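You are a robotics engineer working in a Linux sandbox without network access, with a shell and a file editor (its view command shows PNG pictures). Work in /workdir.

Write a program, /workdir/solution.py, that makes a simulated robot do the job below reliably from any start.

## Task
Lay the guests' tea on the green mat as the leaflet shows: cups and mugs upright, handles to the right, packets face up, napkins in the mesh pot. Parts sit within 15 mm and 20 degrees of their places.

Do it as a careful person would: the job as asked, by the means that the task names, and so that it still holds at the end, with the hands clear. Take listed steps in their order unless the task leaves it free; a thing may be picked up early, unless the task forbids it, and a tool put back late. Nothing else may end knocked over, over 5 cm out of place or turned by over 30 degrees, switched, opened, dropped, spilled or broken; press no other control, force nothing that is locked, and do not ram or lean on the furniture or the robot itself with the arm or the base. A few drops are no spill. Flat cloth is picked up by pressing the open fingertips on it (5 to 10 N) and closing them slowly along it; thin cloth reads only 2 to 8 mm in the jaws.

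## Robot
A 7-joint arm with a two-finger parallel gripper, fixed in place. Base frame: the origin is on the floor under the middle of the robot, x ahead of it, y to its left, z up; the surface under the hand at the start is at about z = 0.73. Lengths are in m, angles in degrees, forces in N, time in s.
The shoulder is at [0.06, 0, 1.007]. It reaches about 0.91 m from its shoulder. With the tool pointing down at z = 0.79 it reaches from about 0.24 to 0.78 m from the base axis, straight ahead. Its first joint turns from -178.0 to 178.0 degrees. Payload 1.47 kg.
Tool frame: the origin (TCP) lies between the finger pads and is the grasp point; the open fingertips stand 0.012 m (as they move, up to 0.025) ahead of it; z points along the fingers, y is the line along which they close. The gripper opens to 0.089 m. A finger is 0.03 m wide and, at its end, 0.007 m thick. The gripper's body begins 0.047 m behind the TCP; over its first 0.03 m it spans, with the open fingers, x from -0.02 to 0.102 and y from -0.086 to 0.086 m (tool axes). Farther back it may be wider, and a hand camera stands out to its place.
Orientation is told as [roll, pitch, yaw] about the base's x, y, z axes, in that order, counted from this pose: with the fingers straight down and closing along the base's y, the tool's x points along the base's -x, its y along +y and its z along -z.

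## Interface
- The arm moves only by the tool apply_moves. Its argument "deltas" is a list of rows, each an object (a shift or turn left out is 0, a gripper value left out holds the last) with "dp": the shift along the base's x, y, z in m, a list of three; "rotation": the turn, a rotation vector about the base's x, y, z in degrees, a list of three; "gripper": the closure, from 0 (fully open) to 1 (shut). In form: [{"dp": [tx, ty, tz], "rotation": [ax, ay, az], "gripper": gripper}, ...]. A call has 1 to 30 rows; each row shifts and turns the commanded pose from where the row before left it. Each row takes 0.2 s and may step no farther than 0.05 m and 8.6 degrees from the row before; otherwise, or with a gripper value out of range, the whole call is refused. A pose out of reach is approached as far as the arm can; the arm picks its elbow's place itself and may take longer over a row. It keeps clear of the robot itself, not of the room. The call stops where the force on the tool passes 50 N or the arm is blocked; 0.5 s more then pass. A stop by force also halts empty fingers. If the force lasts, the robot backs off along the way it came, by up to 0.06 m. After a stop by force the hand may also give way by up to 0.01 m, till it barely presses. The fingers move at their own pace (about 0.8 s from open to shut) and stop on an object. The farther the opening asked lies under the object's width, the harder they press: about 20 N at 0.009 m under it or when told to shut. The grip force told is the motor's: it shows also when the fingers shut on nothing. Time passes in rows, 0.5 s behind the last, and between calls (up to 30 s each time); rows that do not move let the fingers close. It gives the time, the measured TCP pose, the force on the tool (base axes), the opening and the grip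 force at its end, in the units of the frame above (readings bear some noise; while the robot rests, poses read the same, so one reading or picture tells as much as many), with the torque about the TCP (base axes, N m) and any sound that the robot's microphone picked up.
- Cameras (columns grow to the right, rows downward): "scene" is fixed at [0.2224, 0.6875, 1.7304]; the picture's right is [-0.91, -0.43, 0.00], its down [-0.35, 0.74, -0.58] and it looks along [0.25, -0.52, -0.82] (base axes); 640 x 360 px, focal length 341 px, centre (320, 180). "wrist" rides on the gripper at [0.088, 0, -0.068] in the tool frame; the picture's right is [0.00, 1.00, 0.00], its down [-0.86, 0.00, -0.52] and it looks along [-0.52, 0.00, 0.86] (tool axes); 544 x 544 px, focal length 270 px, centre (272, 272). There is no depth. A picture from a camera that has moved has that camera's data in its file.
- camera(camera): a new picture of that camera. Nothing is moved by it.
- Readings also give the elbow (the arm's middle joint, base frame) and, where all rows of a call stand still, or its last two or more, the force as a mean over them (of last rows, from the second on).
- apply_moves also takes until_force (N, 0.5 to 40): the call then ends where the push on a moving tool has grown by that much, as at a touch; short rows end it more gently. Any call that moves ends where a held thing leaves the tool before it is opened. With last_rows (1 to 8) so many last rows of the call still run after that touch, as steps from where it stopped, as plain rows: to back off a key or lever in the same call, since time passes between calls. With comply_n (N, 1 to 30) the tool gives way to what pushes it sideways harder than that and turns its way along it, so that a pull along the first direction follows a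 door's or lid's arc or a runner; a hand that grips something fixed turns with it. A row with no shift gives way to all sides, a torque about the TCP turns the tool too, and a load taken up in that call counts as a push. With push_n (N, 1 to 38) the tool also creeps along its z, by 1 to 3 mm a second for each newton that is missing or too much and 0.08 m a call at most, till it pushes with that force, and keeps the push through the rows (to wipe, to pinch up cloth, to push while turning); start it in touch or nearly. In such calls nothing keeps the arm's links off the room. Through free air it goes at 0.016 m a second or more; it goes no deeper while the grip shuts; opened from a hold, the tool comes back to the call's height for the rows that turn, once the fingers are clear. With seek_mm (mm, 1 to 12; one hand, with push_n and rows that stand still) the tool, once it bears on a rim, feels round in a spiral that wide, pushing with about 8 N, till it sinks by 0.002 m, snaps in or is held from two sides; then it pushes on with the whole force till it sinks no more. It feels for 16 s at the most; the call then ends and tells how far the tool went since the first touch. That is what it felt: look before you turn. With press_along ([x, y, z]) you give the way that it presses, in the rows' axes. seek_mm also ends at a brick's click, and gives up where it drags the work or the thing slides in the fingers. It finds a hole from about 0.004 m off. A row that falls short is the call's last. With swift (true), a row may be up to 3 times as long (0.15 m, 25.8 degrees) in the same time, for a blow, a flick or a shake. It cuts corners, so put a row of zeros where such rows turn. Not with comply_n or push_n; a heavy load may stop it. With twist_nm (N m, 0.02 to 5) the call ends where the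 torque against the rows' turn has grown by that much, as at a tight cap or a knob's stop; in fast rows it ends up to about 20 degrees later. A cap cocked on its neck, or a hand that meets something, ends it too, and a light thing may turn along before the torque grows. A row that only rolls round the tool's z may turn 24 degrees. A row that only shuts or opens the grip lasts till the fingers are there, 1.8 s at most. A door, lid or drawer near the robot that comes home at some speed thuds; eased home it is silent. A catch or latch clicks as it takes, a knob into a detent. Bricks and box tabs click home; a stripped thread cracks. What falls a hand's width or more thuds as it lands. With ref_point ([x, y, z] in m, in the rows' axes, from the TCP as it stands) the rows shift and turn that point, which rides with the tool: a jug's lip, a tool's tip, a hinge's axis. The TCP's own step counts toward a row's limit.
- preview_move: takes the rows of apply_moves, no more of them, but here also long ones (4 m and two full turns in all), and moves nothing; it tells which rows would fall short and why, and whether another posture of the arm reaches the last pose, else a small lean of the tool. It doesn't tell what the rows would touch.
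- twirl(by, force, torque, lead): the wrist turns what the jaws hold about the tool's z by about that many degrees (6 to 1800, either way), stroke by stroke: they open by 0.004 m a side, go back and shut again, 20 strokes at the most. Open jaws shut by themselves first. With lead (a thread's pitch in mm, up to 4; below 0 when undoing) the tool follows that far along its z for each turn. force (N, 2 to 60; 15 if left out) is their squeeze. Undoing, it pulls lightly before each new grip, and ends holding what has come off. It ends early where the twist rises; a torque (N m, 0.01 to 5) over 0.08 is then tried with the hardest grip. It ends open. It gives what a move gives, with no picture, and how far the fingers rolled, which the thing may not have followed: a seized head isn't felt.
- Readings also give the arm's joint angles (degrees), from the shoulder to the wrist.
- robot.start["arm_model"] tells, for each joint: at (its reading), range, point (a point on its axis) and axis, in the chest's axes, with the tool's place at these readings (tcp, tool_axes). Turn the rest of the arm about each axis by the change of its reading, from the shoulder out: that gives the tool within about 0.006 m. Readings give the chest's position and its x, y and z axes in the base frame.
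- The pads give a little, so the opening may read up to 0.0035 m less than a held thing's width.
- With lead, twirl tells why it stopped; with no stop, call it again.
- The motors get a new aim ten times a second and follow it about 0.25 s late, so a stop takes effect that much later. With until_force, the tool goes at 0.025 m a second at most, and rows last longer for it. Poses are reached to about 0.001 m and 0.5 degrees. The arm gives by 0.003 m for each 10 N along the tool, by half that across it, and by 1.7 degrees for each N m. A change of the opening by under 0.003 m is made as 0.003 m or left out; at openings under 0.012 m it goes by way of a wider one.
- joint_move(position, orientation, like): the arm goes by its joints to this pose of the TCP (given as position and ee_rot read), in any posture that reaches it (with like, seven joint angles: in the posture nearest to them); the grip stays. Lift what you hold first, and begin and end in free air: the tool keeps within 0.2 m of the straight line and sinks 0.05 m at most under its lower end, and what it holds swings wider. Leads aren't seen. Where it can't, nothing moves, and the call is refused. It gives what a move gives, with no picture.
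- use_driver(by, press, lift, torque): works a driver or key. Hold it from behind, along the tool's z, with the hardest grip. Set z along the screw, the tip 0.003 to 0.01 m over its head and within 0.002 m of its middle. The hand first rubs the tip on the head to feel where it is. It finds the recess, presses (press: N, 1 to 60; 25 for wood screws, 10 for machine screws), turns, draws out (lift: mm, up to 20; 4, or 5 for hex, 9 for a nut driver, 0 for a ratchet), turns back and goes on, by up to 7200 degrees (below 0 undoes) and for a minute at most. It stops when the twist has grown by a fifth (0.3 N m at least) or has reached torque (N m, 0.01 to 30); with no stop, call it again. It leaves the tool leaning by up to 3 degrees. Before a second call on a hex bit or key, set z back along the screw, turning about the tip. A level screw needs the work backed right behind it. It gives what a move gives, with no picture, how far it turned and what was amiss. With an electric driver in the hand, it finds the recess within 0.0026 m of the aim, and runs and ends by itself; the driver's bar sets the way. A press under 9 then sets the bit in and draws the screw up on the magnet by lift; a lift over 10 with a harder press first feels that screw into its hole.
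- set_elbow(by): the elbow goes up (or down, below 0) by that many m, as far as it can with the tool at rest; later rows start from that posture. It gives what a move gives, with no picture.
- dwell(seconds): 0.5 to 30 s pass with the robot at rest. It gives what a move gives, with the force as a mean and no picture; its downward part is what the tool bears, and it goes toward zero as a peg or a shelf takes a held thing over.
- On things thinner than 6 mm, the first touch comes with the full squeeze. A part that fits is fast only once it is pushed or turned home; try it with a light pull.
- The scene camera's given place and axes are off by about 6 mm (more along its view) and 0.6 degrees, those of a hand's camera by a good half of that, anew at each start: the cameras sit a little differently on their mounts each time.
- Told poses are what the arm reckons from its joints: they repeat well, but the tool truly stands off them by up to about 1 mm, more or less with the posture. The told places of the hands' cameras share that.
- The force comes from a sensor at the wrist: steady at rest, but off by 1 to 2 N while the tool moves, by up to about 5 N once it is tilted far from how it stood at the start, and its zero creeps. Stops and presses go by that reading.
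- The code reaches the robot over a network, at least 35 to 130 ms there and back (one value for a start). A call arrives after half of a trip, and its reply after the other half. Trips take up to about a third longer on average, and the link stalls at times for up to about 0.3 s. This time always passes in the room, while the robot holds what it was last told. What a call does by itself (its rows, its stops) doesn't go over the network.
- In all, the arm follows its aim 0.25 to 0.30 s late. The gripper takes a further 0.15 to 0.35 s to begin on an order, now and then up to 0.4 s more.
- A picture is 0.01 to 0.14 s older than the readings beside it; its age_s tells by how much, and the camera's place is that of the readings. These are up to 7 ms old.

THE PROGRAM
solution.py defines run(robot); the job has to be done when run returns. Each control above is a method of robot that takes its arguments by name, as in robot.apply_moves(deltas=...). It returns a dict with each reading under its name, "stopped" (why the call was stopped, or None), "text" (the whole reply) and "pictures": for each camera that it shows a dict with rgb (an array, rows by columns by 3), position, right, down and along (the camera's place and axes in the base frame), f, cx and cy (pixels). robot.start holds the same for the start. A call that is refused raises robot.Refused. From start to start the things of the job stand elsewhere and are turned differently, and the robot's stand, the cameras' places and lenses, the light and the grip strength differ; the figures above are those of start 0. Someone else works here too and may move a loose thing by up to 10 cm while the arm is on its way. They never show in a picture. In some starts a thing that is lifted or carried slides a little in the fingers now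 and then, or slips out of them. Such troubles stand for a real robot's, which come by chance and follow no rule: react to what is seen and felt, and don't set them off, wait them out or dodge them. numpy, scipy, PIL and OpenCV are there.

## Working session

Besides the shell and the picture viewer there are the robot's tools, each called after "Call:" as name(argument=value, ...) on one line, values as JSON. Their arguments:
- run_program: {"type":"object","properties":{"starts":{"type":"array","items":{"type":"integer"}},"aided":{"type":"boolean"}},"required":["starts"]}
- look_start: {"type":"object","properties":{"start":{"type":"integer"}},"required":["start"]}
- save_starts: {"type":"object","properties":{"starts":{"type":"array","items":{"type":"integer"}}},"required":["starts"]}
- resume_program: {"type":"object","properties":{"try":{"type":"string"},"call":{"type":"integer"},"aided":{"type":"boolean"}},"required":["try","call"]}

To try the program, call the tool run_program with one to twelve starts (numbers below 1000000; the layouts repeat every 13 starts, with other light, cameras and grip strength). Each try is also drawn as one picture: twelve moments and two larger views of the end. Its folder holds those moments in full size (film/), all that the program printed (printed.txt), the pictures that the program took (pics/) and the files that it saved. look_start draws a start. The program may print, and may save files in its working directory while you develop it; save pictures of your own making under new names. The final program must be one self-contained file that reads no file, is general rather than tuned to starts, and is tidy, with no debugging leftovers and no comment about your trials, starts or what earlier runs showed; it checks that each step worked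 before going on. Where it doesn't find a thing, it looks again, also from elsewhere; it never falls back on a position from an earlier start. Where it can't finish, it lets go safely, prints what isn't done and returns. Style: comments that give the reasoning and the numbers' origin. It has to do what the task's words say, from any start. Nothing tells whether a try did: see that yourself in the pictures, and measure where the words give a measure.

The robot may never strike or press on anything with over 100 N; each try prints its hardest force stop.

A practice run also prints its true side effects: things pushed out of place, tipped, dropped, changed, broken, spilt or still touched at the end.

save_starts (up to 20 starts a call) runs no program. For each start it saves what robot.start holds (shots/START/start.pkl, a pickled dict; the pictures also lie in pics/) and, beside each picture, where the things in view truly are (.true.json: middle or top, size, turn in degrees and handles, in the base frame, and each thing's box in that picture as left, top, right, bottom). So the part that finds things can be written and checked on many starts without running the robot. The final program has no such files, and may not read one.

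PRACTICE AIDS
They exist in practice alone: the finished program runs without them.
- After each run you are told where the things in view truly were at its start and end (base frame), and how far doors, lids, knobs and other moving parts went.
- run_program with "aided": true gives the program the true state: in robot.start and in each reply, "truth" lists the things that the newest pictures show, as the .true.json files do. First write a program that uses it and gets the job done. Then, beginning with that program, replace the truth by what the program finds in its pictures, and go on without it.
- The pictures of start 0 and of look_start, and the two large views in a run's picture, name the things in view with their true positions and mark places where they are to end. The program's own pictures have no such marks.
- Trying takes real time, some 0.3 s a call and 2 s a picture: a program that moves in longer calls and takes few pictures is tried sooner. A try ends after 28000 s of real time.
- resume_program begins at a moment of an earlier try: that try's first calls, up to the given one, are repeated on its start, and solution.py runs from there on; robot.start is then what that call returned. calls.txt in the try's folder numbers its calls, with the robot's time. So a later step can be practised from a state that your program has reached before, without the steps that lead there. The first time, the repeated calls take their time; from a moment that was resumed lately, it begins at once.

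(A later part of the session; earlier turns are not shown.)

```bash
cd /workdir && cat src/1_geometry.py src/2_arm.py; cat build.sh
```

```text
"""Lays the guests' tea on the green mat, in the order of the leaflet's steps:
packets, mugs, saucers, cups, spoons, mesh pot, napkins.

The scene camera finds the mat roughly. The hand camera is then calibrated on the mat's
printed lines and finds every part by fitting its outline. Each move is planned against a
model of the hand, the parts, the leaflet and the wall. A part is looked at before it is
gripped and after it is put down, and is taken again if it is not where it belongs.

Lengths are in m and angles in degrees. Poses are 4 x 4 matrices in the base frame. The
mat's frame has x pointing away from the guests and y to their left.
"""
import contextlib
import itertools

import cv2
import numpy as np
from scipy import ndimage, optimize, sparse
from scipy.spatial.transform import Rotation

X, Y, Z = np.eye(3)


class Mishap(Exception):
    """A move did not work as planned; the caller looks again and retries."""


# ---------------------------------------------------------------------------- geometry

def shift(x=0.0, y=0.0, z=0.0):
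    pose = np.eye(4)
    pose[:3, 3] = x, y, z
    return pose


def turn(axis, angle):
    pose = np.eye(4)
    pose[:3, :3] = cv2.Rodrigues(np.radians(angle) * np.asarray(axis, float))[0]
    return pose


def nudge(values):
    """The pose change made of three shifts and a rotation vector."""
    return shift(*values[:3]) @ turn(values[3:6], 1.0)


def inverse(pose):
    return np.linalg.inv(pose)


def apply(pose, points):
    """Points (n, 3) carried by one pose, or by each of a stack of poses."""
    return np.asarray(points) @ np.swapaxes(pose[..., :3, :3], -1, -2) + pose[..., None, :3, 3]


def carried(poses, balls):
    """Balls (x, y, z, radius) carried by each of the poses."""
    return np.concatenate([apply(poses, balls[:, :3]), np.tile(balls[:, 3:], (len(poses), 1, 1))], axis=2)


def norm(vectors):
    return np.linalg.norm(vectors, axis=-1)


def unit(vectors):
    return vectors / (norm(vectors)[..., None] + 1e-12)


def wrap(angle):
    return (angle + 180.0) % 360.0 - 180.0


def bearing(vector):
    return np.degrees(np.arctan2(vector[..., 1], vector[..., 0]))


def angle_between(pose, other):
    cosine = (np.trace(pose[:3, :3].T @ other[:3, :3]) - 1) / 2
    return np.degrees(np.arccos(np.clip(cosine, -1, 1)))


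def unlikeness(pose, other):
    """How much two poses differ, with a degree counted as a millimetre."""
    return norm((pose - other)[:3, 3]) + angle_between(pose, other) / 1000


def apart(pose, other):
    """The distance between two poses as seen from above."""
    return norm(pose[:2, 3] - other[:2, 3])


def cheapest(costs, count):
    """The indices of the least costs, without the infinite ones."""
    return [index for index in np.argsort(costs)[:count] if np.isfinite(costs[index])]


def circle(radius, z=0.0, count=48):
    angles = np.linspace(0, 2 * np.pi, count, endpoint=False)
    return np.column_stack([radius * np.cos(angles), radius * np.sin(angles), np.full(count, z)])


def polygon(corners, spacing):
    """Points along a closed polygon, and the direction of the side that each lies on."""
    corners = np.asarray(corners, float)
    points, tangents = [], []
    for start, end in zip(corners, np.roll(corners, -1, axis=0)):
        count = max(1, int(norm(end - start) / spacing))
        points += [start + (end - start) * (k + 0.5) / count for k in range(count)]
        tangents += [unit(end - start)] * count
    return np.array(points), np.array(tangents)


def rectangle(half_x, half_y, z=0.0):
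    return np.array([[half_x, half_y, z], [-half_x, half_y, z],
                     [-half_x, -half_y, z], [half_x, -half_y, z]])


class Solid:
    """A box (three half sizes) or a cylinder along z (radius and half height)."""

    def __init__(self, pose, *half):
        self.pose, self.half = pose, np.array(half)
        self.reach = norm(self.half)

    def moved(self, pose):
        return Solid(pose @ self.pose, *self.half)

    def distance(self, points):
        """Signed distance of the points from the surface, below zero inside."""
        local = np.abs((points - self.pose[:3, 3]) @ self.pose[:3, :3])
        if len(self.half) == 2:
            local = np.stack([np.hypot(local[..., 0], local[..., 1]), local[..., 2]], axis=-1)
        over = local - self.half
        return norm(np.maximum(over, 0)) + np.minimum(over.max(axis=-1), 0)

    def hides(self, eye, points):
        """Which of the points the solid hides from the eye."""
        start = (eye - self.pose[:3, 3]) @ self.pose[:3, :3]
        ray = (points - eye) @ self.pose[:3, :3] + 1e-12
        flat = slice(0, 3) if len(self.half) == 3 else slice(2, 3)
        half = self.half if len(self.half) == 3 else self.half[1:]
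        ends = np.stack([(-half - start[flat]) / ray[..., flat], (half - start[flat]) / ray[..., flat]])
        enter, leave = ends.min(axis=0).max(axis=-1), ends.max(axis=0).min(axis=-1)
        if len(self.half) == 2:
            square = (ray[..., :2] ** 2).sum(axis=-1)
            middle = -(ray[..., :2] @ start[:2]) / square
            spread = middle ** 2 - (start[:2] @ start[:2] - self.half[0] ** 2) / square
            spread = np.where(spread > 0, np.sqrt(np.abs(spread)), -1.0)
            enter, leave = np.maximum(enter, middle - spread), np.minimum(leave, middle + spread)
        return (enter < leave) & (enter < 1) & (leave > 0)


# ---------------------------------------------------------------------------- the arm

OPEN = 0.089
DOWN = turn(X, 180)             # fingers down, with the camera's side of the hand toward +x
TOLD_ZERO = turn(Y, 180)        # the pose from which the robot counts its orientation
CAMERA_PLACE = np.array([0.088, 0.0, -0.068])


def finger_swing(width):
    """The angle (rad) of the 55 mm links that carry the fingers, as seen in the pictures."""
    return np.arcsin((width / 2 - 0.009) / 0.055)


def finger_reach(width):
    """How far the fingertips stand ahead of the TCP: 12 mm when open, 25 mm when shut."""
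    return 0.055 * np.cos(finger_swing(width)) - 0.030


def hand_at(point, yaw=0.0, tilt=0.0, roll=0.0):
    """A tool pose whose camera side faces yaw. A tilt above zero raises the camera side."""
    return shift(*point) @ turn(Z, yaw) @ DOWN @ turn(Y, tilt) @ turn(X, roll)


def finger_balls(width):
    """Balls (x, y, z, radius) in the tool frame that fill both pads."""
    tip, pad = finger_reach(width), width / 2
    balls = [(x, pad + 0.0035, tip - back, 0.0035) for back in (0.0035, 0.009) for x in (-0.0115, 0, 0.0115)]
    balls += [(x, pad + 0.006, tip - back, 0.006) for back in (0.018, 0.027, 0.036) for x in (-0.009, 0, 0.009)]
    return np.vstack([balls, np.array(balls) * (1, -1, 1, 1)])


def knuckle_balls(width):
    """Balls that fill the links between the pads and the gripper's body."""
    tip, pad = finger_reach(width), width / 2
    balls = [(x, pad + out, tip - back, 0.008)
             for out, back in ((0.009, 0.046), (0.017, 0.054), (0.026, 0.061)) for x in (-0.005, 0.005)]
    root = np.array([0, 0.035, -0.091])
    bend = root + turn(X, np.degrees(finger_swing(OPEN) - finger_swing(width)))[:3, :3] @ (0, 0.044, 0.019)
    pivot = np.array([0, pad + 0.026, tip - 0.061])
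    balls += [(*point, 0.007) for point in (bend, (bend + pivot) / 2, (2 * bend + root) / 3)]
    return np.vstack([balls, np.array(balls) * (1, -1, 1, 1)])


# The gripper's body, the flange, the camera on its strut and the plug opposite it.
BODY_BALLS = np.array(
    [(x, y, -0.058, 0.011) for x in (-0.017, 0, 0.017) for y in np.linspace(-0.04, 0.04, 5)]
    + [(0, y, -0.085, 0.034) for y in (-0.02, 0, 0.02)] + [(0, y, -0.122, 0.039) for y in (-0.015, 0.015)]
    + [(0, 0, z, 0.043) for z in (-0.155, -0.185, -0.215)] + [(0, 0, -0.255, 0.052)]
    + [(0.094, 0, -0.080, 0.022), (0.062, 0, -0.105, 0.014), (-0.045, 0, -0.102, 0.022)])


class Kinematics:
    """The arm's model from robot.start, solved for many poses at once."""

    def __init__(self, start):
        model = start["arm_model"]
        chest = np.eye(4)
        chest[:3, :3], chest[:3, 3] = np.transpose(start["chest axes"]), start["chest position"]
        self.zero = np.array(model["at"])
        # 6 degrees in reserve, since the arm's own choice of elbow differs a little from ours.
        self.low, self.high = np.transpose(model["range"]) + np.array([[6.0], [-6.0]])
        self.points = apply(chest, model["point"])
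        self.axes = unit(np.array(model["axis"]) @ chest[:3, :3].T)
        self.tool = np.eye(4)
        self.tool[:3, :3], self.tool[:3, 3] = np.transpose(model["tool_axes"]), model["tcp"]
        self.tool = chest @ self.tool
        self.shoulder = self.points[1]

    def forward(self, joints):
        """The tool's poses, with a point on each joint's axis and that axis."""
        chain = np.tile(np.eye(4), (len(joints), 1, 1))
        points, axes = [], []
        for point, axis, angle in zip(self.points, self.axes, np.radians(joints - self.zero).T):
            points.append(chain[:, :3, :3] @ point + chain[:, :3, 3])
            axes.append(chain[:, :3, :3] @ axis)
            link = np.tile(np.eye(4), (len(joints), 1, 1))
            link[:, :3, :3] = Rotation.from_rotvec(angle[:, None] * axis).as_matrix()
            link[:, :3, 3] = point - link[:, :3, :3] @ point
            chain = chain @ link
        return chain @ self.tool, np.stack(points, axis=1), np.stack(axes, axis=1)

    def refine(self, poses, joints, rounds):
        """Damped least squares that draws the elbow upright. Gives the joints and which hit."""
        for _ in range(rounds):
            tools, points, axes = self.forward(joints)
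            twist = Rotation.from_matrix(poses[:, :3, :3] @ np.swapaxes(tools[:, :3, :3], 1, 2)).as_rotvec()
            error = np.hstack([poses[:, :3, 3] - tools[:, :3, 3], 0.25 * twist])
            rates = np.concatenate([np.cross(axes, tools[:, None, :3, 3] - points), 0.25 * axes], axis=2)
            pull = np.zeros_like(joints)
            pull[:, 2] = -0.1 * np.radians(joints[:, 2])
            rest = error - np.einsum("nji,nj->ni", rates, pull)
            solved = np.linalg.solve(np.swapaxes(rates, 1, 2) @ rates + 1e-4 * np.eye(6), rest[..., None])
            step = np.degrees(pull + (rates @ solved)[..., 0])
            step *= np.minimum(1, 20 / (np.abs(step).max(axis=1, keepdims=True) + 1e-9))
            joints = np.clip(joints + step, self.low, self.high)
        return joints, norm(error) < 0.001

    def solve(self, poses):
        """Joints in the plain posture: the elbow up, the arm swung toward the wrist."""
        joints = np.tile([0.0, 0, 0, 100, 0, 78, 0], (len(poses), 1))
        joints[:, 0] = bearing(poses[:, :3, 3] - 0.2 * poses[:, :3, 2] - self.shoulder)
        joints[:, 6] = wrap(joints[:, 0] - yaw_of(poses))
        joints, hit = self.refine(poses, np.clip(joints, self.low, self.high), 22)
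        # A nearly straight elbow is slow and soft, a forearm rolled far over is a dead end, and
        # at a nearly straight wrist the arm flips into other postures.
        return joints, hit & (joints[:, 3] > 27) & (np.abs(joints[:, 4]) < 115) & (joints[:, 5] > 20)

    @staticmethod
    def unwound(joints):
        """The same posture, without the half turn that the first and third joint may have made against each other."""
        if abs(joints[2]) < 90:
            return joints
        return np.r_[wrap(joints[0] + 180), -joints[1], wrap(joints[2] + 180), joints[3:]]

    def wrist_balls(self, joints):
        """Balls (n, m, 4) that fill the wrist's housing and the forearm."""
        _, points, axes = self.forward(joints)
        wrist = points[:, 5]
        centres = [wrist + 0.035 * axes[:, 5], wrist - 0.035 * axes[:, 5]]
        centres += [wrist - back * axes[:, 4] for back in (0.0, 0.06, 0.12, 0.18, 0.24)]
        radii = np.tile([[0.05]] * 2 + [[0.06]] * 5, (len(joints), 1, 1))
        return np.concatenate([np.stack(centres, axis=1), radii], axis=2)


def yaw_of(poses):
    """Where the camera side of a tool pose faces, once its lean is taken out."""
    return np.degrees(np.arctan2(poses[..., 1, 0] + poses[..., 0, 1], poses[..., 0, 0] - poses[..., 1, 1]))


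def blend(start, end, spin=None, count=1, step=0.02):
    """At least count poses from start to end, at most a step and 7 degrees apart.

    The hand turns about z by spin, or else the short way round, while its lean changes evenly.
    """
    yaws = yaw_of(start), yaw_of(end)
    spin = wrap(yaws[1] - yaws[0]) if spin is None else spin
    leans = [Rotation.from_matrix((turn(Z, -yaw) @ pose @ DOWN)[:3, :3]).as_rotvec(degrees=True)
             for yaw, pose in zip(yaws, (start, end))]
    way = end[:3, 3] - start[:3, 3]
    count = max(count, int(max(norm(way) / step, (abs(spin) + norm(leans[1] - leans[0])) / 7)) + 1)
    return np.array([shift(*(start[:3, 3] + part * way)) @ turn(Z, yaws[0] + part * spin)
                     @ turn(leans[0] + part * (leans[1] - leans[0]), 1.0) @ DOWN
                     for part in np.arange(1, count + 1) / count])


class Arm:
    """Sends moves, and keeps the commanded pose, from which the robot counts its rows."""

    def __init__(self, robot):
        self.robot = robot
        self.kinematics = Kinematics(robot.start)
        self._read(robot.start)
        self.aim = self.pose

    def _read(self, reply):
        self.pose = shift(*reply["position"])
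        self.pose[:3, :3] = Rotation.from_euler("xyz", reply["ee_rot"], degrees=True).as_matrix()
        self.pose = self.pose @ TOLD_ZERO
        self.joints = np.array(reply["joint angles"])
        self.width, self.squeeze = reply["grip_width"], reply["grasp_force"]
        if reply["stopped"]:
            self.aim = self.pose
        return reply["stopped"]

    def _call(self, control, **arguments):
        try:
            return self._read(control(**arguments))
        except self.robot.Refused as refusal:
            self.aim = self.pose
            raise Mishap(f"the robot refused a move ({refusal})") from refusal

    def follow(self, poses, touch=None):
        """Goes through the poses, one row each. With touch (N) it ends at a contact.

        Returns why the robot stopped, or None.
        """
        options = {} if touch is None else {"until_force": touch}
        for stretch in np.array_split(poses, -(-len(poses) // (30 if touch else 12))):
            rows = []
            for pose in stretch:
                # The robot reads a row to 0.1 mm and 0.01 degrees, so the rest is carried over to the next.
                origin = self.aim[:3, 3]
                step = (pose[:3, 3] - origin).round(4)
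                rotation = Rotation.from_matrix(pose[:3, :3] @ self.aim[:3, :3].T).as_rotvec(degrees=True).round(2)
                rows.append({"dp": step.tolist(), "rotation": rotation.tolist()})
                self.aim = shift(*origin + step) @ turn(rotation, 1.0) @ shift(*-origin) @ self.aim
            stopped = self._call(self.robot.apply_moves, deltas=rows, **options)
            # On long moves the elbow drifts sideways, which the plans do not foresee.
            if not stopped and touch is None and abs(self.joints[2]) > 15:
                stopped = self._call(self.robot.set_elbow, by=0.3)
            if stopped:
                return stopped
        # Poses are reached to about 1 mm and 0.5 degrees, so far more means that it fell short.
        if norm(self.pose[:3, 3] - self.aim[:3, 3]) > 0.006 or angle_between(self.pose, self.aim) > 3:
            self.aim = self.pose
            return "it fell short"
        return None

    def go(self, pose, touch=None):
        return self.follow(blend(self.aim, pose), touch)

    def drag(self, way, force):
        """Shifts the hand slowly by a level way while it presses down with the force, and lifts it off.

        It ends early if something catches.
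        """
        rows = [{"dp": [0, 0, 0]}] * 4 + [{"dp": (way / 26).tolist()}] * 26
        self._call(self.robot.apply_moves, deltas=rows, push_n=force, press_along=[0, 0, -1], until_force=4 * force)
        self._call(self.robot.apply_moves, deltas=[{"dp": [0, 0, 0.01]}] * 2)
        self.aim = self.pose

    def grip(self, width):
        closure = float(np.clip(1 - width / OPEN, 0, 1))
        self._call(self.robot.apply_moves, deltas=[{"gripper": closure}])

    def change_posture(self, pose):
        """Goes to the pose by the joints, into the plain posture. Only for free air."""
        joints, _ = self.kinematics.solve(pose[None])
        angles = Rotation.from_matrix((pose @ inverse(TOLD_ZERO))[:3, :3]).as_euler("xyz", degrees=True)
        self._call(self.robot.joint_move, position=pose[:3, 3].tolist(), orientation=angles.tolist(),
                   like=joints[0].tolist())
        self.aim = self.pose


#!/bin/bash
cd /workdir
cat src/[0-9]*.py > core.py
if [ "$1" = dev ]; then shift; cat core.py dev/wrap.py $(for f in "$@"; do echo dev/$f.py; done) > solution.py; else cp core.py solution.py; fi
python3 -m py_compile solution.py && wc -l solution.py
```

```bash
cd /workdir && ./build.sh && cmp core.py solution.py && awk 'length>120' solution.py | wc -l && grep -n -i -E "truth|open\(|pickle|debug|start [0-9]|trial" solution.py; cp solution.py /tmp/final_c.py; python3 -m pyflakes solution.py 2>&1 | head
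```

```text
2116 solution.py
0
python3.13: No module named pyflakes
```

Call:
run_program(starts=[208,209,210,211,212,213,214,215,216,217,218,219])

```text
start 208: the program ran to its end; ended at 1291 s after 679 calls; force stops 0; side effects: none; picture: runs/058_start208/film.png
truly, at the start (base frame, m): banded saucer middle [0.387, -0.179, 0.74], turned -131.0 degrees; banded cup middle [0.37, 0.491, 0.762], turned -168.0 degrees; banded mug middle [0.476, 0.503, 0.77], turned -168.0 degrees; brass spoon middle [0.465, 0.272, 0.737], turned 135.0 degrees; banded saucer middle [0.386, -0.351, 0.74], turned -64.0 degrees; banded cup middle [0.38, 0.399, 0.762], turned -177.0 degrees; banded mug middle [0.487, 0.411, 0.77], turned -177.0 degrees; brass spoon middle [0.66, 0.597, 0.733], turned 6.0 degrees; orange snack packet middle [0.544, -0.282, 0.741], turned -96.0 degrees; purple snack packet middle [0.594, -0.363, 0.741], turned 91.0 degrees; blue snack packet middle [0.558, -0.186, 0.741], turned -82.0 degrees; small mesh pot middle [0.747, 0.397, 0.774], turned 27.0 degrees; napkin bundle middle [0.753, -0.231, 0.739], turned 0.0 degrees; green tea mat middle [0.477, 0.085, 0.732], turned -90.0 degrees; tea setting leaflet middle [0.77, 0.083, 0.863], turned -95.0 degrees
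truly, at the end (base frame, m): banded saucer middle [0.4, 0.223, 0.744], turned -160.0 degrees; banded cup middle [0.399, 0.211, 0.766], turned -92.0 degrees; banded mug middle [0.562, 0.236, 0.77], turned -88.0 degrees; brass spoon middle [0.401, -0.094, 0.737], turned 0.0 degrees; banded saucer middle [0.403, -0.02, 0.744], turned -33.0 degrees; banded cup middle [0.403, -0.032, 0.766], turned -88.0 degrees; banded mug middle [0.562, -0.08, 0.77], turned -89.0 degrees; brass spoon middle [0.401, 0.152, 0.737], turned 1.0 degrees; orange snack packet middle [0.559, 0.16, 0.745], turned -90.0 degrees; purple snack packet middle [0.56, 0.085, 0.745], turned -90.0 degrees; blue snack packet middle [0.56, 0.009, 0.745], turned -89.0 degrees; small mesh pot middle [0.432, 0.085, 0.778], turned 57.0 degrees; napkin bundle middle [0.433, 0.084, 0.796], turned -90.0 degrees; green tea mat middle [0.477, 0.085, 0.732], turned -90.0 degrees; tea setting leaflet middle [0.77, 0.083, 0.863], turned -95.0 degrees; cup tray middle [0.433, 0.452, 0.738], turned -84.0 degrees
truly, parts that move: yellow mailer right inner wall turns from 90 (shut) to 0 (open) degrees: 0 at the start, 0 to 0 on the way, 0 at the end; yellow mailer right lid wing turns from 90 (shut) to 0 (open) degrees: 0 at the start, 0 to 0 on the way, 0 at the end

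start 209: the program ran to its end; ended at 1365 s after 715 calls; force stops 0; side effects: none; picture: runs/058_start209/film.png
truly, at the start (base frame, m): banded saucer middle [0.327, -0.25, 0.74], turned 180.0 degrees; banded cup middle [0.308, 0.443, 0.762], turned -172.0 degrees; banded mug middle [0.415, 0.446, 0.77], turned -172.0 degrees; brass spoon middle [0.784, 0.28, 0.733], turned 166.0 degrees; banded saucer middle [0.32, -0.4, 0.74], turned 152.0 degrees; banded cup middle [0.311, 0.351, 0.762], turned 179.0 degrees; banded mug middle [0.418, 0.354, 0.77], turned 179.0 degrees; brass spoon middle [0.39, 0.183, 0.737], turned 85.0 degrees; orange snack packet middle [0.492, -0.308, 0.741], turned -88.0 degrees; purple snack packet middle [0.491, -0.41, 0.741], turned -90.0 degrees; blue snack packet middle [0.504, -0.223, 0.741], turned -89.0 degrees; small mesh pot middle [0.579, 0.309, 0.774], turned 166.0 degrees; napkin bundle middle [0.628, -0.34, 0.739], turned -13.0 degrees
truly, at the end (base frame, m): banded saucer middle [0.349, 0.175, 0.744], turned 150.0 degrees; banded cup middle [0.35, 0.164, 0.766], turned -87.0 degrees; banded mug middle [0.511, 0.189, 0.77], turned -88.0 degrees; brass spoon middle [0.35, 0.103, 0.737], turned 0.0 degrees; banded saucer middle [0.352, -0.073, 0.744], turned 166.0 degrees; banded cup middle [0.353, -0.083, 0.766], turned -88.0 degrees; banded mug middle [0.512, -0.13, 0.77], turned -92.0 degrees; brass spoon middle [0.352, -0.144, 0.737], turned 0.0 degrees; orange snack packet middle [0.509, 0.11, 0.745], turned -90.0 degrees; purple snack packet middle [0.509, 0.036, 0.745], turned -90.0 degrees; blue snack packet middle [0.51, -0.039, 0.745], turned -90.0 degrees; small mesh pot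 middle [0.383, 0.035, 0.778], turned 166.0 degrees; napkin bundle middle [0.382, 0.035, 0.796], turned -90.0 degrees; green tea mat middle [0.427, 0.035, 0.732], turned -90.0 degrees; tea setting leaflet middle [0.736, 0.016, 0.863], turned -98.0 degrees; cup tray middle [0.368, 0.399, 0.738], turned -88.0 degrees
truly, parts that move: yellow mailer right inner wall turns from 90 (shut) to 0 (open) degrees: 0 at the start, 0 to 0 on the way, 0 at the end; yellow mailer right front ear turns from 90 (shut) to 0 (open) degrees: -0 at the start, -0 to -0 on the way, -0 at the end

start 210: the program ran to its end; ended at 1291 s after 670 calls; force stops 0; side effects: none; picture: runs/058_start210/film.png
truly, at the start (base frame, m): banded saucer middle [0.324, -0.21, 0.74], turned 168.0 degrees; banded cup middle [0.316, 0.457, 0.762], turned -174.0 degrees; banded mug middle [0.423, 0.457, 0.77], turned -174.0 degrees; brass spoon middle [0.528, 0.197, 0.737], turned 160.0 degrees; banded saucer middle [0.326, -0.366, 0.74], turned 60.0 degrees; banded cup middle [0.316, 0.365, 0.762], turned 177.0 degrees; banded mug middle [0.423, 0.365, 0.77], turned 177.0 degrees; brass spoon middle [0.729, 0.415, 0.736], turned -177.0 degrees; orange snack packet middle [0.477, -0.267, 0.741], turned -90.0 degrees; purple snack packet middle [0.502, -0.355, 0.741], turned -100.0 degrees; blue snack packet middle [0.504, -0.175, 0.741], turned -87.0 degrees; small mesh pot middle [0.559, 0.371, 0.774], turned 173.0 degrees; napkin bundle middle [0.694, -0.246, 0.739], turned 32.0 degrees
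truly, at the end (base frame, m): banded saucer middle [0.352, 0.224, 0.744], turned 138.0 degrees; banded cup middle [0.352, 0.214, 0.766], turned -88.0 degrees; banded mug middle [0.511, 0.239, 0.77], turned -90.0 degrees; brass spoon middle [0.352, -0.093, 0.737], turned 0.0 degrees; banded saucer middle [0.352, -0.019, 0.744], turned 105.0 degrees; banded cup middle [0.353, -0.028, 0.766], turned -89.0 degrees; banded mug middle [0.513, -0.079, 0.77], turned -88.0 degrees; brass spoon middle [0.35, 0.153, 0.737], turned 0.0 degrees; orange snack packet middle [0.509, 0.161, 0.745], turned -90.0 degrees; purple snack packet middle [0.509, 0.085, 0.745], turned -91.0 degrees; blue snack packet middle [0.509, 0.011, 0.745], turned -90.0 degrees; small mesh pot middle [0.382, 0.085, 0.778], turned 173.0 degrees; napkin bundle middle [0.383, 0.085, 0.796], turned 91.0 degrees; green tea mat middle [0.427, 0.085, 0.732], turned -90.0 degrees; tea setting leaflet middle [0.716, 0.125, 0.863], turned -91.0 degrees; cup tray middle [0.374, 0.411, 0.738], turned -90.0 degrees
truly, parts that move: yellow mailer right inner wall turns from 90 (shut) to 0 (open) degrees: 0 at the start, 0 to 0 on the way, 0 at the end

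start 211: the program ran to its end; ended at 1243 s after 645 calls; force stops 0; side effects: none; picture: runs/058_start211/film.png
truly, at the start (base frame, m): banded saucer middle [0.345, -0.268, 0.74], turned -121.0 degrees; banded cup middle [0.32, 0.4, 0.762], turned -169.0 degrees; banded mug middle [0.427, 0.408, 0.77], turned -169.0 degrees; brass spoon middle [0.666, 0.346, 0.733], turned -115.0 degrees; banded saucer middle [0.314, -0.433, 0.74], turned 41.0 degrees; banded cup middle [0.327, 0.308, 0.762], turned -178.0 degrees; banded mug middle [0.434, 0.317, 0.77], turned -178.0 degrees; brass spoon middle [0.499, 0.116, 0.737], turned -126.0 degrees; orange snack packet middle [0.506, -0.366, 0.741], turned -88.0 degrees; purple snack packet middle [0.483, -0.451, 0.741], turned -84.0 degrees; blue snack packet middle [0.499, -0.289, 0.741], turned -89.0 degrees; small mesh pot middle [0.573, 0.278, 0.774], turned -176.0 degrees; napkin bundle middle [0.662, -0.337, 0.739], turned -26.0 degrees; green tea mat middle [0.427, -0.015, 0.732], turned -90.0 degrees; tea setting leaflet middle [0.702, 0.003, 0.863], turned -90.0 degrees
truly, at the end (base frame, m): banded saucer middle [0.351, 0.127, 0.744], turned -152.0 degrees; banded cup middle [0.35, 0.115, 0.766], turned -92.0 degrees; banded mug middle [0.51, 0.139, 0.77], turned -91.0 degrees; brass spoon middle [0.35, 0.054, 0.737], turned 0.0 degrees; banded saucer middle [0.352, -0.123, 0.744], turned 41.0 degrees; banded cup middle [0.353, -0.134, 0.766], turned -91.0 degrees; banded mug middle [0.512, -0.179, 0.77], turned -91.0 degrees; brass spoon middle [0.35, -0.193, 0.737], turned 0.0 degrees; orange snack packet middle [0.51, 0.06, 0.745], turned -90.0 degrees; purple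 snack packet middle [0.51, -0.015, 0.745], turned -90.0 degrees; blue snack packet middle [0.51, -0.089, 0.745], turned -90.0 degrees; small mesh pot middle [0.382, -0.015, 0.778], turned -176.0 degrees; napkin bundle middle [0.379, -0.015, 0.796], turned -90.0 degrees; green tea mat middle [0.427, -0.015, 0.732], turned -90.0 degrees; tea setting leaflet middle [0.702, 0.003, 0.863], turned -90.0 degrees
truly, parts that move: yellow mailer right inner wall turns from 90 (shut) to 0 (open) degrees: 0 at the start, 0 to 0 on the way, 0 at the end; yellow mailer right front ear turns from 90 (shut) to 0 (open) degrees: -0 at the start, -0 to -0 on the way, -0 at the end

start 212: the program ran to its end; ended at 1256 s after 659 calls; force stops 0; side effects: none; picture: runs/058_start212/film.png
truly, at the start (base frame, m): banded saucer middle [0.34, -0.147, 0.74], turned 180.0 degrees; banded cup middle [0.317, 0.515, 0.762], turned -172.0 degrees; banded mug middle [0.424, 0.518, 0.77], turned -172.0 degrees; brass spoon middle [0.475, 0.236, 0.737], turned -160.0 degrees; banded saucer middle [0.346, -0.291, 0.74], turned -128.0 degrees; banded cup middle [0.32, 0.423, 0.762], turned 179.0 degrees; banded mug middle [0.427, 0.426, 0.77], turned 179.0 degrees; brass spoon middle [0.397, 0.307, 0.737], turned 178.0 degrees; orange snack packet middle [0.507, -0.209, 0.741], turned -92.0 degrees; purple snack packet middle [0.522, -0.315, 0.741], turned -90.0 degrees; blue snack packet middle [0.504, -0.123, 0.741], turned -89.0 degrees; small mesh pot middle [0.766, 0.422, 0.774], turned 92.0 degrees; napkin bundle middle [0.722, -0.177, 0.739], turned 27.0 degrees; green tea mat middle [0.427, 0.135, 0.732], turned -90.0 degrees; tea setting leaflet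 middle [0.719, 0.125, 0.863], turned -93.0 degrees; cup tray middle [0.376, 0.471, 0.738], turned -88.0 degrees
truly, at the end (base frame, m): banded saucer middle [0.35, 0.274, 0.744], turned 150.0 degrees; banded cup middle [0.35, 0.262, 0.766], turned -88.0 degrees; banded mug middle [0.512, 0.288, 0.77], turned -91.0 degrees; brass spoon middle [0.351, -0.044, 0.737], turned 0.0 degrees; banded saucer middle [0.352, 0.029, 0.744], turned -128.0 degrees; banded cup middle [0.353, 0.019, 0.766], turned -88.0 degrees; banded mug middle [0.513, -0.03, 0.77], turned -90.0 degrees; brass spoon middle [0.351, 0.202, 0.737], turned 0.0 degrees; orange snack packet middle [0.509, 0.21, 0.745], turned -89.0 degrees; purple snack packet middle [0.51, 0.135, 0.745], turned -90.0 degrees; blue snack packet middle [0.51, 0.06, 0.745], turned -90.0 degrees; small mesh pot middle [0.382, 0.134, 0.778], turned 32.0 degrees; napkin bundle middle [0.382, 0.134, 0.796], turned 90.0 degrees; green tea mat middle [0.427, 0.135, 0.732], turned -90.0 degrees; tea setting leaflet middle [0.719, 0.125, 0.863], turned -93.0 degrees; cup tray middle [0.376, 0.471, 0.738], turned -88.0 degrees

start 213: the program ran to its end; ended at 1379 s after 717 calls; force stops 0; side effects: none; picture: runs/058_start213/film.png
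truly, at the start (base frame, m): banded saucer middle [0.328, -0.231, 0.74], turned -111.0 degrees; banded cup middle [0.326, 0.446, 0.762], turned 178.0 degrees; banded mug middle [0.432, 0.43, 0.77], turned 178.0 degrees; brass spoon middle [0.76, 0.398, 0.733], turned -108.0 degrees; banded saucer middle [0.31, -0.386, 0.74], turned -180.0 degrees; banded cup middle [0.313, 0.354, 0.762], turned 169.0 degrees; banded mug middle [0.419, 0.339, 0.77], turned 169.0 degrees; brass spoon middle [0.554, 0.223, 0.737], turned -150.0 degrees; orange snack packet middle [0.485, -0.306, 0.741], turned -86.0 degrees; purple snack packet middle [0.49, -0.407, 0.741], turned -96.0 degrees; blue snack packet middle [0.504, -0.223, 0.741], turned -89.0 degrees; small mesh pot middle [0.573, 0.319, 0.774], turned -178.0 degrees; napkin bundle middle [0.679, -0.321, 0.739], turned -24.0 degrees; green tea mat middle [0.427, 0.035, 0.732], turned -90.0 degrees; tea setting leaflet middle [0.737, 0.013, 0.863], turned -96.0 degrees
truly, at the end (base frame, m): banded saucer middle [0.352, 0.174, 0.744], turned -141.0 degrees; banded cup middle [0.353, 0.161, 0.766], turned -88.0 degrees; banded mug middle [0.511, 0.187, 0.77], turned -91.0 degrees; brass spoon middle [0.349, 0.102, 0.737], turned 0.0 degrees; banded saucer middle [0.352, -0.07, 0.744], turned 179.0 degrees; banded cup middle [0.352, -0.083, 0.766], turned -88.0 degrees; banded mug middle [0.512, -0.13, 0.77], turned -89.0 degrees; brass spoon middle [0.349, -0.144, 0.737], turned 0.0 degrees; orange snack packet middle [0.51, 0.109, 0.745], turned -90.0 degrees; purple snack packet middle [0.51, 0.034, 0.745], turned -90.0 degrees; blue snack packet middle [0.509, -0.041, 0.745], turned -90.0 degrees; small mesh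 pot middle [0.383, 0.035, 0.778], turned -178.0 degrees; napkin bundle middle [0.382, 0.034, 0.796], turned 90.0 degrees; green tea mat middle [0.427, 0.035, 0.732], turned -90.0 degrees; tea setting leaflet middle [0.737, 0.013, 0.863], turned -96.0 degrees; cup tray middle [0.377, 0.392, 0.738], turned -98.0 degrees
truly, parts that move: yellow mailer right inner wall turns from 90 (shut) to 0 (open) degrees: 0 at the start, 0 to 0 on the way, 0 at the end; yellow mailer right front ear turns from 90 (shut) to 0 (open) degrees: -0 at the start, -0 to -0 on the way, -0 at the end

start 214: the program ran to its end; ended at 1519 s after 718 calls; force stops 0; side effects: none; picture: runs/058_start214/film.png
truly, at the start (base frame, m): banded saucer middle [0.438, -0.217, 0.74], turned -180.0 degrees; banded cup middle [0.404, 0.462, 0.762], turned -174.0 degrees; banded mug middle [0.511, 0.462, 0.77], turned -174.0 degrees; brass spoon middle [0.448, 0.567, 0.733], turned -173.0 degrees; banded saucer middle [0.445, -0.36, 0.74], turned 101.0 degrees; banded cup middle [0.404, 0.369, 0.762], turned 177.0 degrees; banded mug middle [0.512, 0.37, 0.77], turned 177.0 degrees; brass spoon middle [0.862, 0.335, 0.733], turned -124.0 degrees; orange snack packet middle [0.61, -0.261, 0.741], turned -80.0 degrees; purple snack packet middle [0.589, -0.362, 0.741], turned -85.0 degrees; blue snack packet middle [0.599, -0.173, 0.741], turned -89.0 degrees; small mesh pot middle [0.69, 0.375, 0.774], turned -171.0 degrees; napkin bundle middle [0.767, -0.249, 0.739], turned 11.0 degrees; green tea mat middle [0.527, 0.085, 0.732], turned -90.0 degrees; cup tray middle [0.462, 0.416, 0.738], turned -90.0 degrees
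truly, at the end (base frame, m): banded saucer middle [0.454, 0.227, 0.744], turned -118.0 degrees; banded cup middle [0.455, 0.215, 0.766], turned -85.0 degrees; banded mug middle [0.612, 0.238, 0.77], turned -92.0 degrees; brass spoon middle [0.449, 0.153, 0.737], turned 1.0 degrees; banded saucer middle [0.453, -0.019, 0.744], turned 130.0 degrees; banded cup middle [0.453, -0.03, 0.766], turned -88.0 degrees; banded mug middle [0.612, -0.08, 0.77], turned -94.0 degrees; brass spoon middle [0.45, -0.093, 0.737], turned 0.0 degrees; orange snack packet middle [0.609, 0.16, 0.745], turned -90.0 degrees; purple snack packet middle [0.609, 0.085, 0.745], turned -90.0 degrees; blue snack packet middle [0.609, 0.01, 0.745], turned -90.0 degrees; small mesh pot middle [0.482, 0.084, 0.778], turned -171.0 degrees; napkin bundle middle [0.482, 0.084, 0.796], turned 90.0 degrees; green tea mat middle [0.527, 0.085, 0.732], turned -90.0 degrees; tea setting leaflet middle [0.807, 0.044, 0.863], turned -89.0 degrees; cup tray middle [0.462, 0.416, 0.738], turned -89.0 degrees
truly, parts that move: yellow mailer right inner wall turns from 90 (shut) to 0 (open) degrees: 0 at the start, 0 to 0 on the way, 0 at the end

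start 215: the program ran to its end; ended at 1514 s after 776 calls; force stops 0; side effects: none; picture: runs/058_start215/film.png
truly, at the start (base frame, m): banded saucer middle [0.348, -0.269, 0.74], turned 65.0 degrees; banded cup middle [0.328, 0.454, 0.762], turned -174.0 degrees; banded mug middle [0.435, 0.454, 0.77], turned -174.0 degrees; brass spoon middle [0.551, 0.362, 0.744], turned -83.0 degrees; banded saucer middle [0.384, -0.421, 0.74], turned 73.0 degrees; banded cup middle [0.328, 0.362, 0.762], turned 177.0 degrees; banded mug middle [0.435, 0.362, 0.77], turned 177.0 degrees; brass spoon middle [0.597, 0.518, 0.733], turned -39.0 degrees; orange snack packet middle [0.492, -0.308, 0.741], turned -88.0 degrees; purple snack packet middle [0.611, -0.413, 0.741], turned -90.0 degrees; blue snack packet middle [0.51, -0.223, 0.741], turned -88.0 degrees; small mesh pot middle [0.716, 0.319, 0.774], turned -17.0 degrees; napkin bundle middle [0.723, -0.279, 0.739], turned -28.0 degrees; cup tray middle [0.386, 0.409, 0.738], turned -90.0 degrees; spoon rest middle [0.572, 0.363, 0.735], turned -83.0 degrees; green tea mat middle [0.427, 0.035, 0.732], turned -90.0 degrees
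truly, at the end (base frame, m): banded saucer middle [0.351, 0.175, 0.744], turned 110.0 degrees; banded cup middle [0.35, 0.164, 0.766], turned -96.0 degrees; banded mug middle [0.511, 0.189, 0.77], turned -90.0 degrees; brass spoon middle [0.35, -0.144, 0.737], turned 0.0 degrees; banded saucer middle [0.352, -0.07, 0.744], turned 104.0 degrees; banded cup middle [0.35, -0.081, 0.766], turned -95.0 degrees; banded mug middle [0.512, -0.13, 0.77], turned -90.0 degrees; brass spoon middle [0.349, 0.103, 0.737], turned 0.0 degrees; orange snack packet middle [0.51, 0.111, 0.745], turned -90.0 degrees; purple snack packet middle [0.51, 0.035, 0.745], turned -90.0 degrees; blue snack packet middle [0.51, -0.04, 0.745], turned -90.0 degrees; small mesh pot middle [0.382, 0.034, 0.778], turned -47.0 degrees; napkin bundle middle [0.382, 0.034, 0.796], turned -90.0 degrees; green tea mat middle [0.427, 0.035, 0.732], turned -90.0 degrees; tea setting leaflet middle [0.727, 0.026, 0.863], turned -92.0 degrees
truly, parts that move: yellow mailer right inner wall turns from 90 (shut) to 0 (open) degrees: 0 at the start, 0 to 0 on the way, 0 at the end; yellow mailer right front ear turns from 90 (shut) to 0 (open) degrees: -0 at the start, -0 to -0 on the way, -0 at the end; yellow mailer right back ear turns from 90 (shut) to 0 (open) degrees: 0 at the start, 0 to 0 on the way, 0 at the end

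start 216: the program ran to its end; ended at 1331 s after 664 calls; force stops 0; side effects: none; picture: runs/058_start216/film.png
truly, at the start (base frame, m): banded saucer middle [0.359, -0.165, 0.74], turned 178.0 degrees; banded cup middle [0.377, 0.474, 0.762], turned 180.0 degrees; banded mug middle [0.484, 0.463, 0.77], turned 180.0 degrees; brass spoon middle [0.618, 0.397, 0.744], turned -83.0 degrees; banded saucer middle [0.379, -0.323, 0.74], turned -63.0 degrees; banded cup middle [0.367, 0.383, 0.762], turned 171.0 degrees; banded mug middle [0.474, 0.372, 0.77], turned 171.0 degrees; brass spoon middle [0.68, 0.456, 0.733], turned -82.0 degrees; orange snack packet middle [0.539, -0.261, 0.741], turned -92.0 degrees; purple snack packet middle [0.574, -0.362, 0.741], turned -86.0 degrees; blue snack packet middle [0.541, -0.183, 0.741], turned -89.0 degrees; small mesh pot middle [0.749, 0.396, 0.774], turned 77.0 degrees; napkin bundle middle [0.707, -0.237, 0.739], turned -24.0 degrees; green tea mat middle [0.477, 0.085, 0.732], turned -90.0 degrees
truly, at the end (base frame, m): banded saucer middle [0.401, 0.224, 0.744], turned 133.0 degrees; banded cup middle [0.401, 0.214, 0.766], turned -88.0 degrees; banded mug middle [0.559, 0.239, 0.77], turned -83.0 degrees; brass spoon middle [0.399, -0.093, 0.737], turned 0.0 degrees; banded saucer middle [0.402, -0.021, 0.744], turned -64.0 degrees; banded cup middle [0.402, -0.031, 0.766], turned -89.0 degrees; banded mug middle [0.563, -0.079, 0.77], turned -89.0 degrees; brass spoon middle [0.401, 0.152, 0.737], turned 0.0 degrees; orange snack packet middle [0.559, 0.16, 0.745], turned -90.0 degrees; purple snack packet middle [0.56, 0.086, 0.745], turned -90.0 degrees; blue snack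 packet middle [0.56, 0.01, 0.745], turned -90.0 degrees; small mesh pot middle [0.432, 0.085, 0.778], turned 93.0 degrees; napkin bundle middle [0.432, 0.084, 0.796], turned -89.0 degrees; green tea mat middle [0.477, 0.085, 0.732], turned -90.0 degrees; spoon rest middle [0.541, 0.345, 0.738], turned -103.0 degrees; tea setting leaflet middle [0.781, 0.062, 0.863], turned -94.0 degrees
truly, parts that move: yellow mailer right inner wall turns from 90 (shut) to 0 (open) degrees: 0 at the start, 0 to 0 on the way, 0 at the end

start 217: the program ran to its end; ended at 1467 s after 748 calls; force stops 0; side effects: none; picture: runs/058_start217/film.png
truly, at the start (base frame, m): banded saucer middle [0.488, 0.082, 0.74], turned 143.0 degrees; banded cup middle [-0.034, 0.57, 0.762], turned -135.0 degrees; banded mug middle [0.049, 0.637, 0.77], turned -135.0 degrees; brass spoon middle [0.316, 0.773, 0.733], turned -65.0 degrees; banded saucer middle [0.595, -0.027, 0.74], turned -139.0 degrees; banded cup middle [0.023, 0.498, 0.762], turned -144.0 degrees; banded mug middle [0.107, 0.565, 0.77], turned -144.0 degrees; brass spoon middle [0.218, 0.441, 0.737], turned 38.0 degrees; orange snack packet middle [0.654, 0.142, 0.741], turned -41.0 degrees; purple snack packet middle [0.726, 0.077, 0.741], turned -44.0 degrees; blue snack packet middle [0.58, 0.181, 0.741], turned -43.0 degrees; small mesh pot middle [0.255, 0.614, 0.774], turned -139.0 degrees; napkin bundle middle [0.754, 0.225, 0.739], turned 43.0 degrees; green tea mat middle [0.348, 0.327, 0.732], turned -45.0 degrees; cup tray middle [0.04, 0.571, 0.738], turned -51.0 degrees
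truly, at the end (base frame, m): banded saucer middle [0.196, 0.372, 0.744], turned 143.0 degrees; banded cup middle [0.204, 0.364, 0.766], turned -43.0 degrees; banded mug middle [0.299, 0.495, 0.77], turned -44.0 degrees; brass spoon middle [0.245, 0.32, 0.737], turned 45.0 degrees; banded saucer middle [0.371, 0.198, 0.744], turned -124.0 degrees; banded cup middle [0.38, 0.191, 0.766], turned -42.0 degrees; banded mug middle [0.524, 0.27, 0.77], turned -49.0 degrees; brass spoon middle [0.42, 0.145, 0.737], turned 45.0 degrees; orange snack packet middle [0.353, 0.438, 0.745], turned -45.0 degrees; purple snack packet middle [0.405, 0.385, 0.745], turned -45.0 degrees; blue snack packet middle [0.46, 0.333, 0.745], turned -45.0 degrees; small mesh pot middle [0.316, 0.295, 0.778], turned -138.0 degrees; napkin bundle middle [0.316, 0.294, 0.796], turned 135.0 degrees; green tea mat middle [0.348, 0.327, 0.732], turned -45.0 degrees; tea setting leaflet middle [0.552, 0.527, 0.863], turned -42.0 degrees
truly, parts that move: yellow mailer right inner wall turns from 90 (shut) to 0 (open) degrees: 0 at the start, 0 to 0 on the way, 0 at the end; yellow mailer right front ear turns from 90 (shut) to 0 (open) degrees: -0 at the start, -0 to -0 on the way, -0 at the end; yellow mailer right wall top turns from 90 (shut) to 0 (open) degrees: 0 at the start, 0 to 0 on the way, 0 at the end

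start 218: the program ran to its end; ended at 1359 s after 710 calls; force stops 0; side effects: none; picture: runs/058_start218/film.png
truly, at the start (base frame, m): banded saucer middle [0.313, -0.208, 0.74], turned -81.0 degrees; banded cup middle [0.313, 0.44, 0.762], turned -171.0 degrees; banded mug middle [0.42, 0.445, 0.77], turned -171.0 degrees; brass spoon middle [0.512, 0.162, 0.737], turned -109.0 degrees; banded saucer middle [0.341, -0.377, 0.74], turned 56.0 degrees; banded cup middle [0.317, 0.348, 0.762], turned 180.0 degrees; banded mug middle [0.424, 0.353, 0.77], turned 180.0 degrees; brass spoon middle [0.658, 0.506, 0.733], turned -21.0 degrees; orange snack packet middle [0.495, -0.311, 0.741], turned -91.0 degrees; purple snack packet middle [0.548, -0.413, 0.741], turned -89.0 degrees; blue snack packet middle [0.482, -0.23, 0.741], turned -84.0 degrees; small mesh pot middle [0.556, 0.31, 0.774], turned -178.0 degrees; napkin bundle middle [0.597, -0.267, 0.739], turned 1.0 degrees; green tea mat middle [0.427, 0.035, 0.732], turned -90.0 degrees; tea setting leaflet middle [0.729, 0.039, 0.863], turned -93.0 degrees
truly, at the end (base frame, m): banded saucer middle [0.351, 0.176, 0.744], turned -52.0 degrees; banded cup middle [0.351, 0.164, 0.766], turned -90.0 degrees; banded mug middle [0.512, 0.188, 0.77], turned -88.0 degrees; brass spoon middle [0.35, -0.143, 0.737], turned 0.0 degrees; banded saucer middle [0.352, -0.071, 0.744], turned 56.0 degrees; banded cup middle [0.352, -0.084, 0.766], turned -93.0 degrees; banded mug middle [0.513, -0.131, 0.77], turned -89.0 degrees; brass spoon middle [0.35, 0.102, 0.737], turned 0.0 degrees; orange snack packet middle [0.51, 0.109, 0.745], turned -89.0 degrees; purple snack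 packet middle [0.51, 0.035, 0.745], turned -90.0 degrees; blue snack packet middle [0.51, -0.04, 0.745], turned -90.0 degrees; small mesh pot middle [0.382, 0.035, 0.778], turned -179.0 degrees; napkin bundle middle [0.382, 0.033, 0.796], turned 90.0 degrees; green tea mat middle [0.427, 0.035, 0.732], turned -90.0 degrees; tea setting leaflet middle [0.729, 0.039, 0.863], turned -93.0 degrees; cup tray middle [0.373, 0.397, 0.738], turned -87.0 degrees
truly, parts that move: yellow mailer right inner wall turns from 90 (shut) to 0 (open) degrees: 0 at the start, 0 to 0 on the way, 0 at the end; yellow mailer right lid wing turns from 90 (shut) to 0 (open) degrees: 0 at the start, 0 to 0 on the way, 0 at the end

start 219: the program ran to its end; ended at 1199 s after 623 calls; force stops 0; side effects: none; picture: runs/058_start219/film.png
truly, at the start (base frame, m): banded saucer middle [0.309, -0.305, 0.741], turned 39.0 degrees; banded cup middle [0.321, 0.318, 0.762], turned -177.0 degrees; banded mug middle [0.428, 0.312, 0.77], turned -177.0 degrees; brass spoon middle [0.561, 0.414, 0.743], turned 73.0 degrees; banded saucer middle [0.34, -0.463, 0.74], turned 171.0 degrees; banded cup middle [0.316, 0.226, 0.762], turned 174.0 degrees; banded mug middle [0.423, 0.22, 0.77], turned 174.0 degrees; brass spoon middle [0.743, 0.285, 0.733], turned -125.0 degrees; orange snack packet middle [0.48, -0.406, 0.741], turned -93.0 degrees; purple snack packet middle [0.497, -0.503, 0.741], turned -98.0 degrees; blue snack packet middle [0.504, -0.323, 0.741], turned -89.0 degrees; small mesh pot middle [0.559, 0.225, 0.774], turned 179.0 degrees; napkin bundle middle [0.623, -0.404, 0.739], turned 15.0 degrees; green tea mat middle [0.427, -0.065,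 0.732], turned -90.0 degrees
truly, at the end (base frame, m): banded saucer middle [0.351, 0.075, 0.744], turned 99.0 degrees; banded cup middle [0.352, 0.064, 0.766], turned -88.0 degrees; banded mug middle [0.512, 0.089, 0.77], turned -91.0 degrees; brass spoon middle [0.351, 0.002, 0.737], turned 0.0 degrees; banded saucer middle [0.351, -0.171, 0.744], turned -173.0 degrees; banded cup middle [0.352, -0.181, 0.766], turned -88.0 degrees; banded mug middle [0.513, -0.23, 0.77], turned -88.0 degrees; brass spoon middle [0.351, -0.244, 0.737], turned 0.0 degrees; orange snack packet middle [0.51, 0.01, 0.745], turned -90.0 degrees; purple snack packet middle [0.509, -0.065, 0.745], turned -90.0 degrees; blue snack packet middle [0.51, -0.14, 0.745], turned -90.0 degrees; small mesh pot middle [0.383, -0.065, 0.778], turned 179.0 degrees; napkin bundle middle [0.382, -0.065, 0.796], turned 90.0 degrees; green tea mat middle [0.427, -0.065, 0.732], turned -90.0 degrees; tea setting leaflet middle [0.731, -0.063, 0.863], turned -95.0 degrees; cup tray middle [0.376, 0.269, 0.738], turned -93.0 degrees
truly, parts that move: yellow mailer right inner wall turns from 90 (shut) to 0 (open) degrees: 0 at the start, 0 to 0 on the way, 0 at the end
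```

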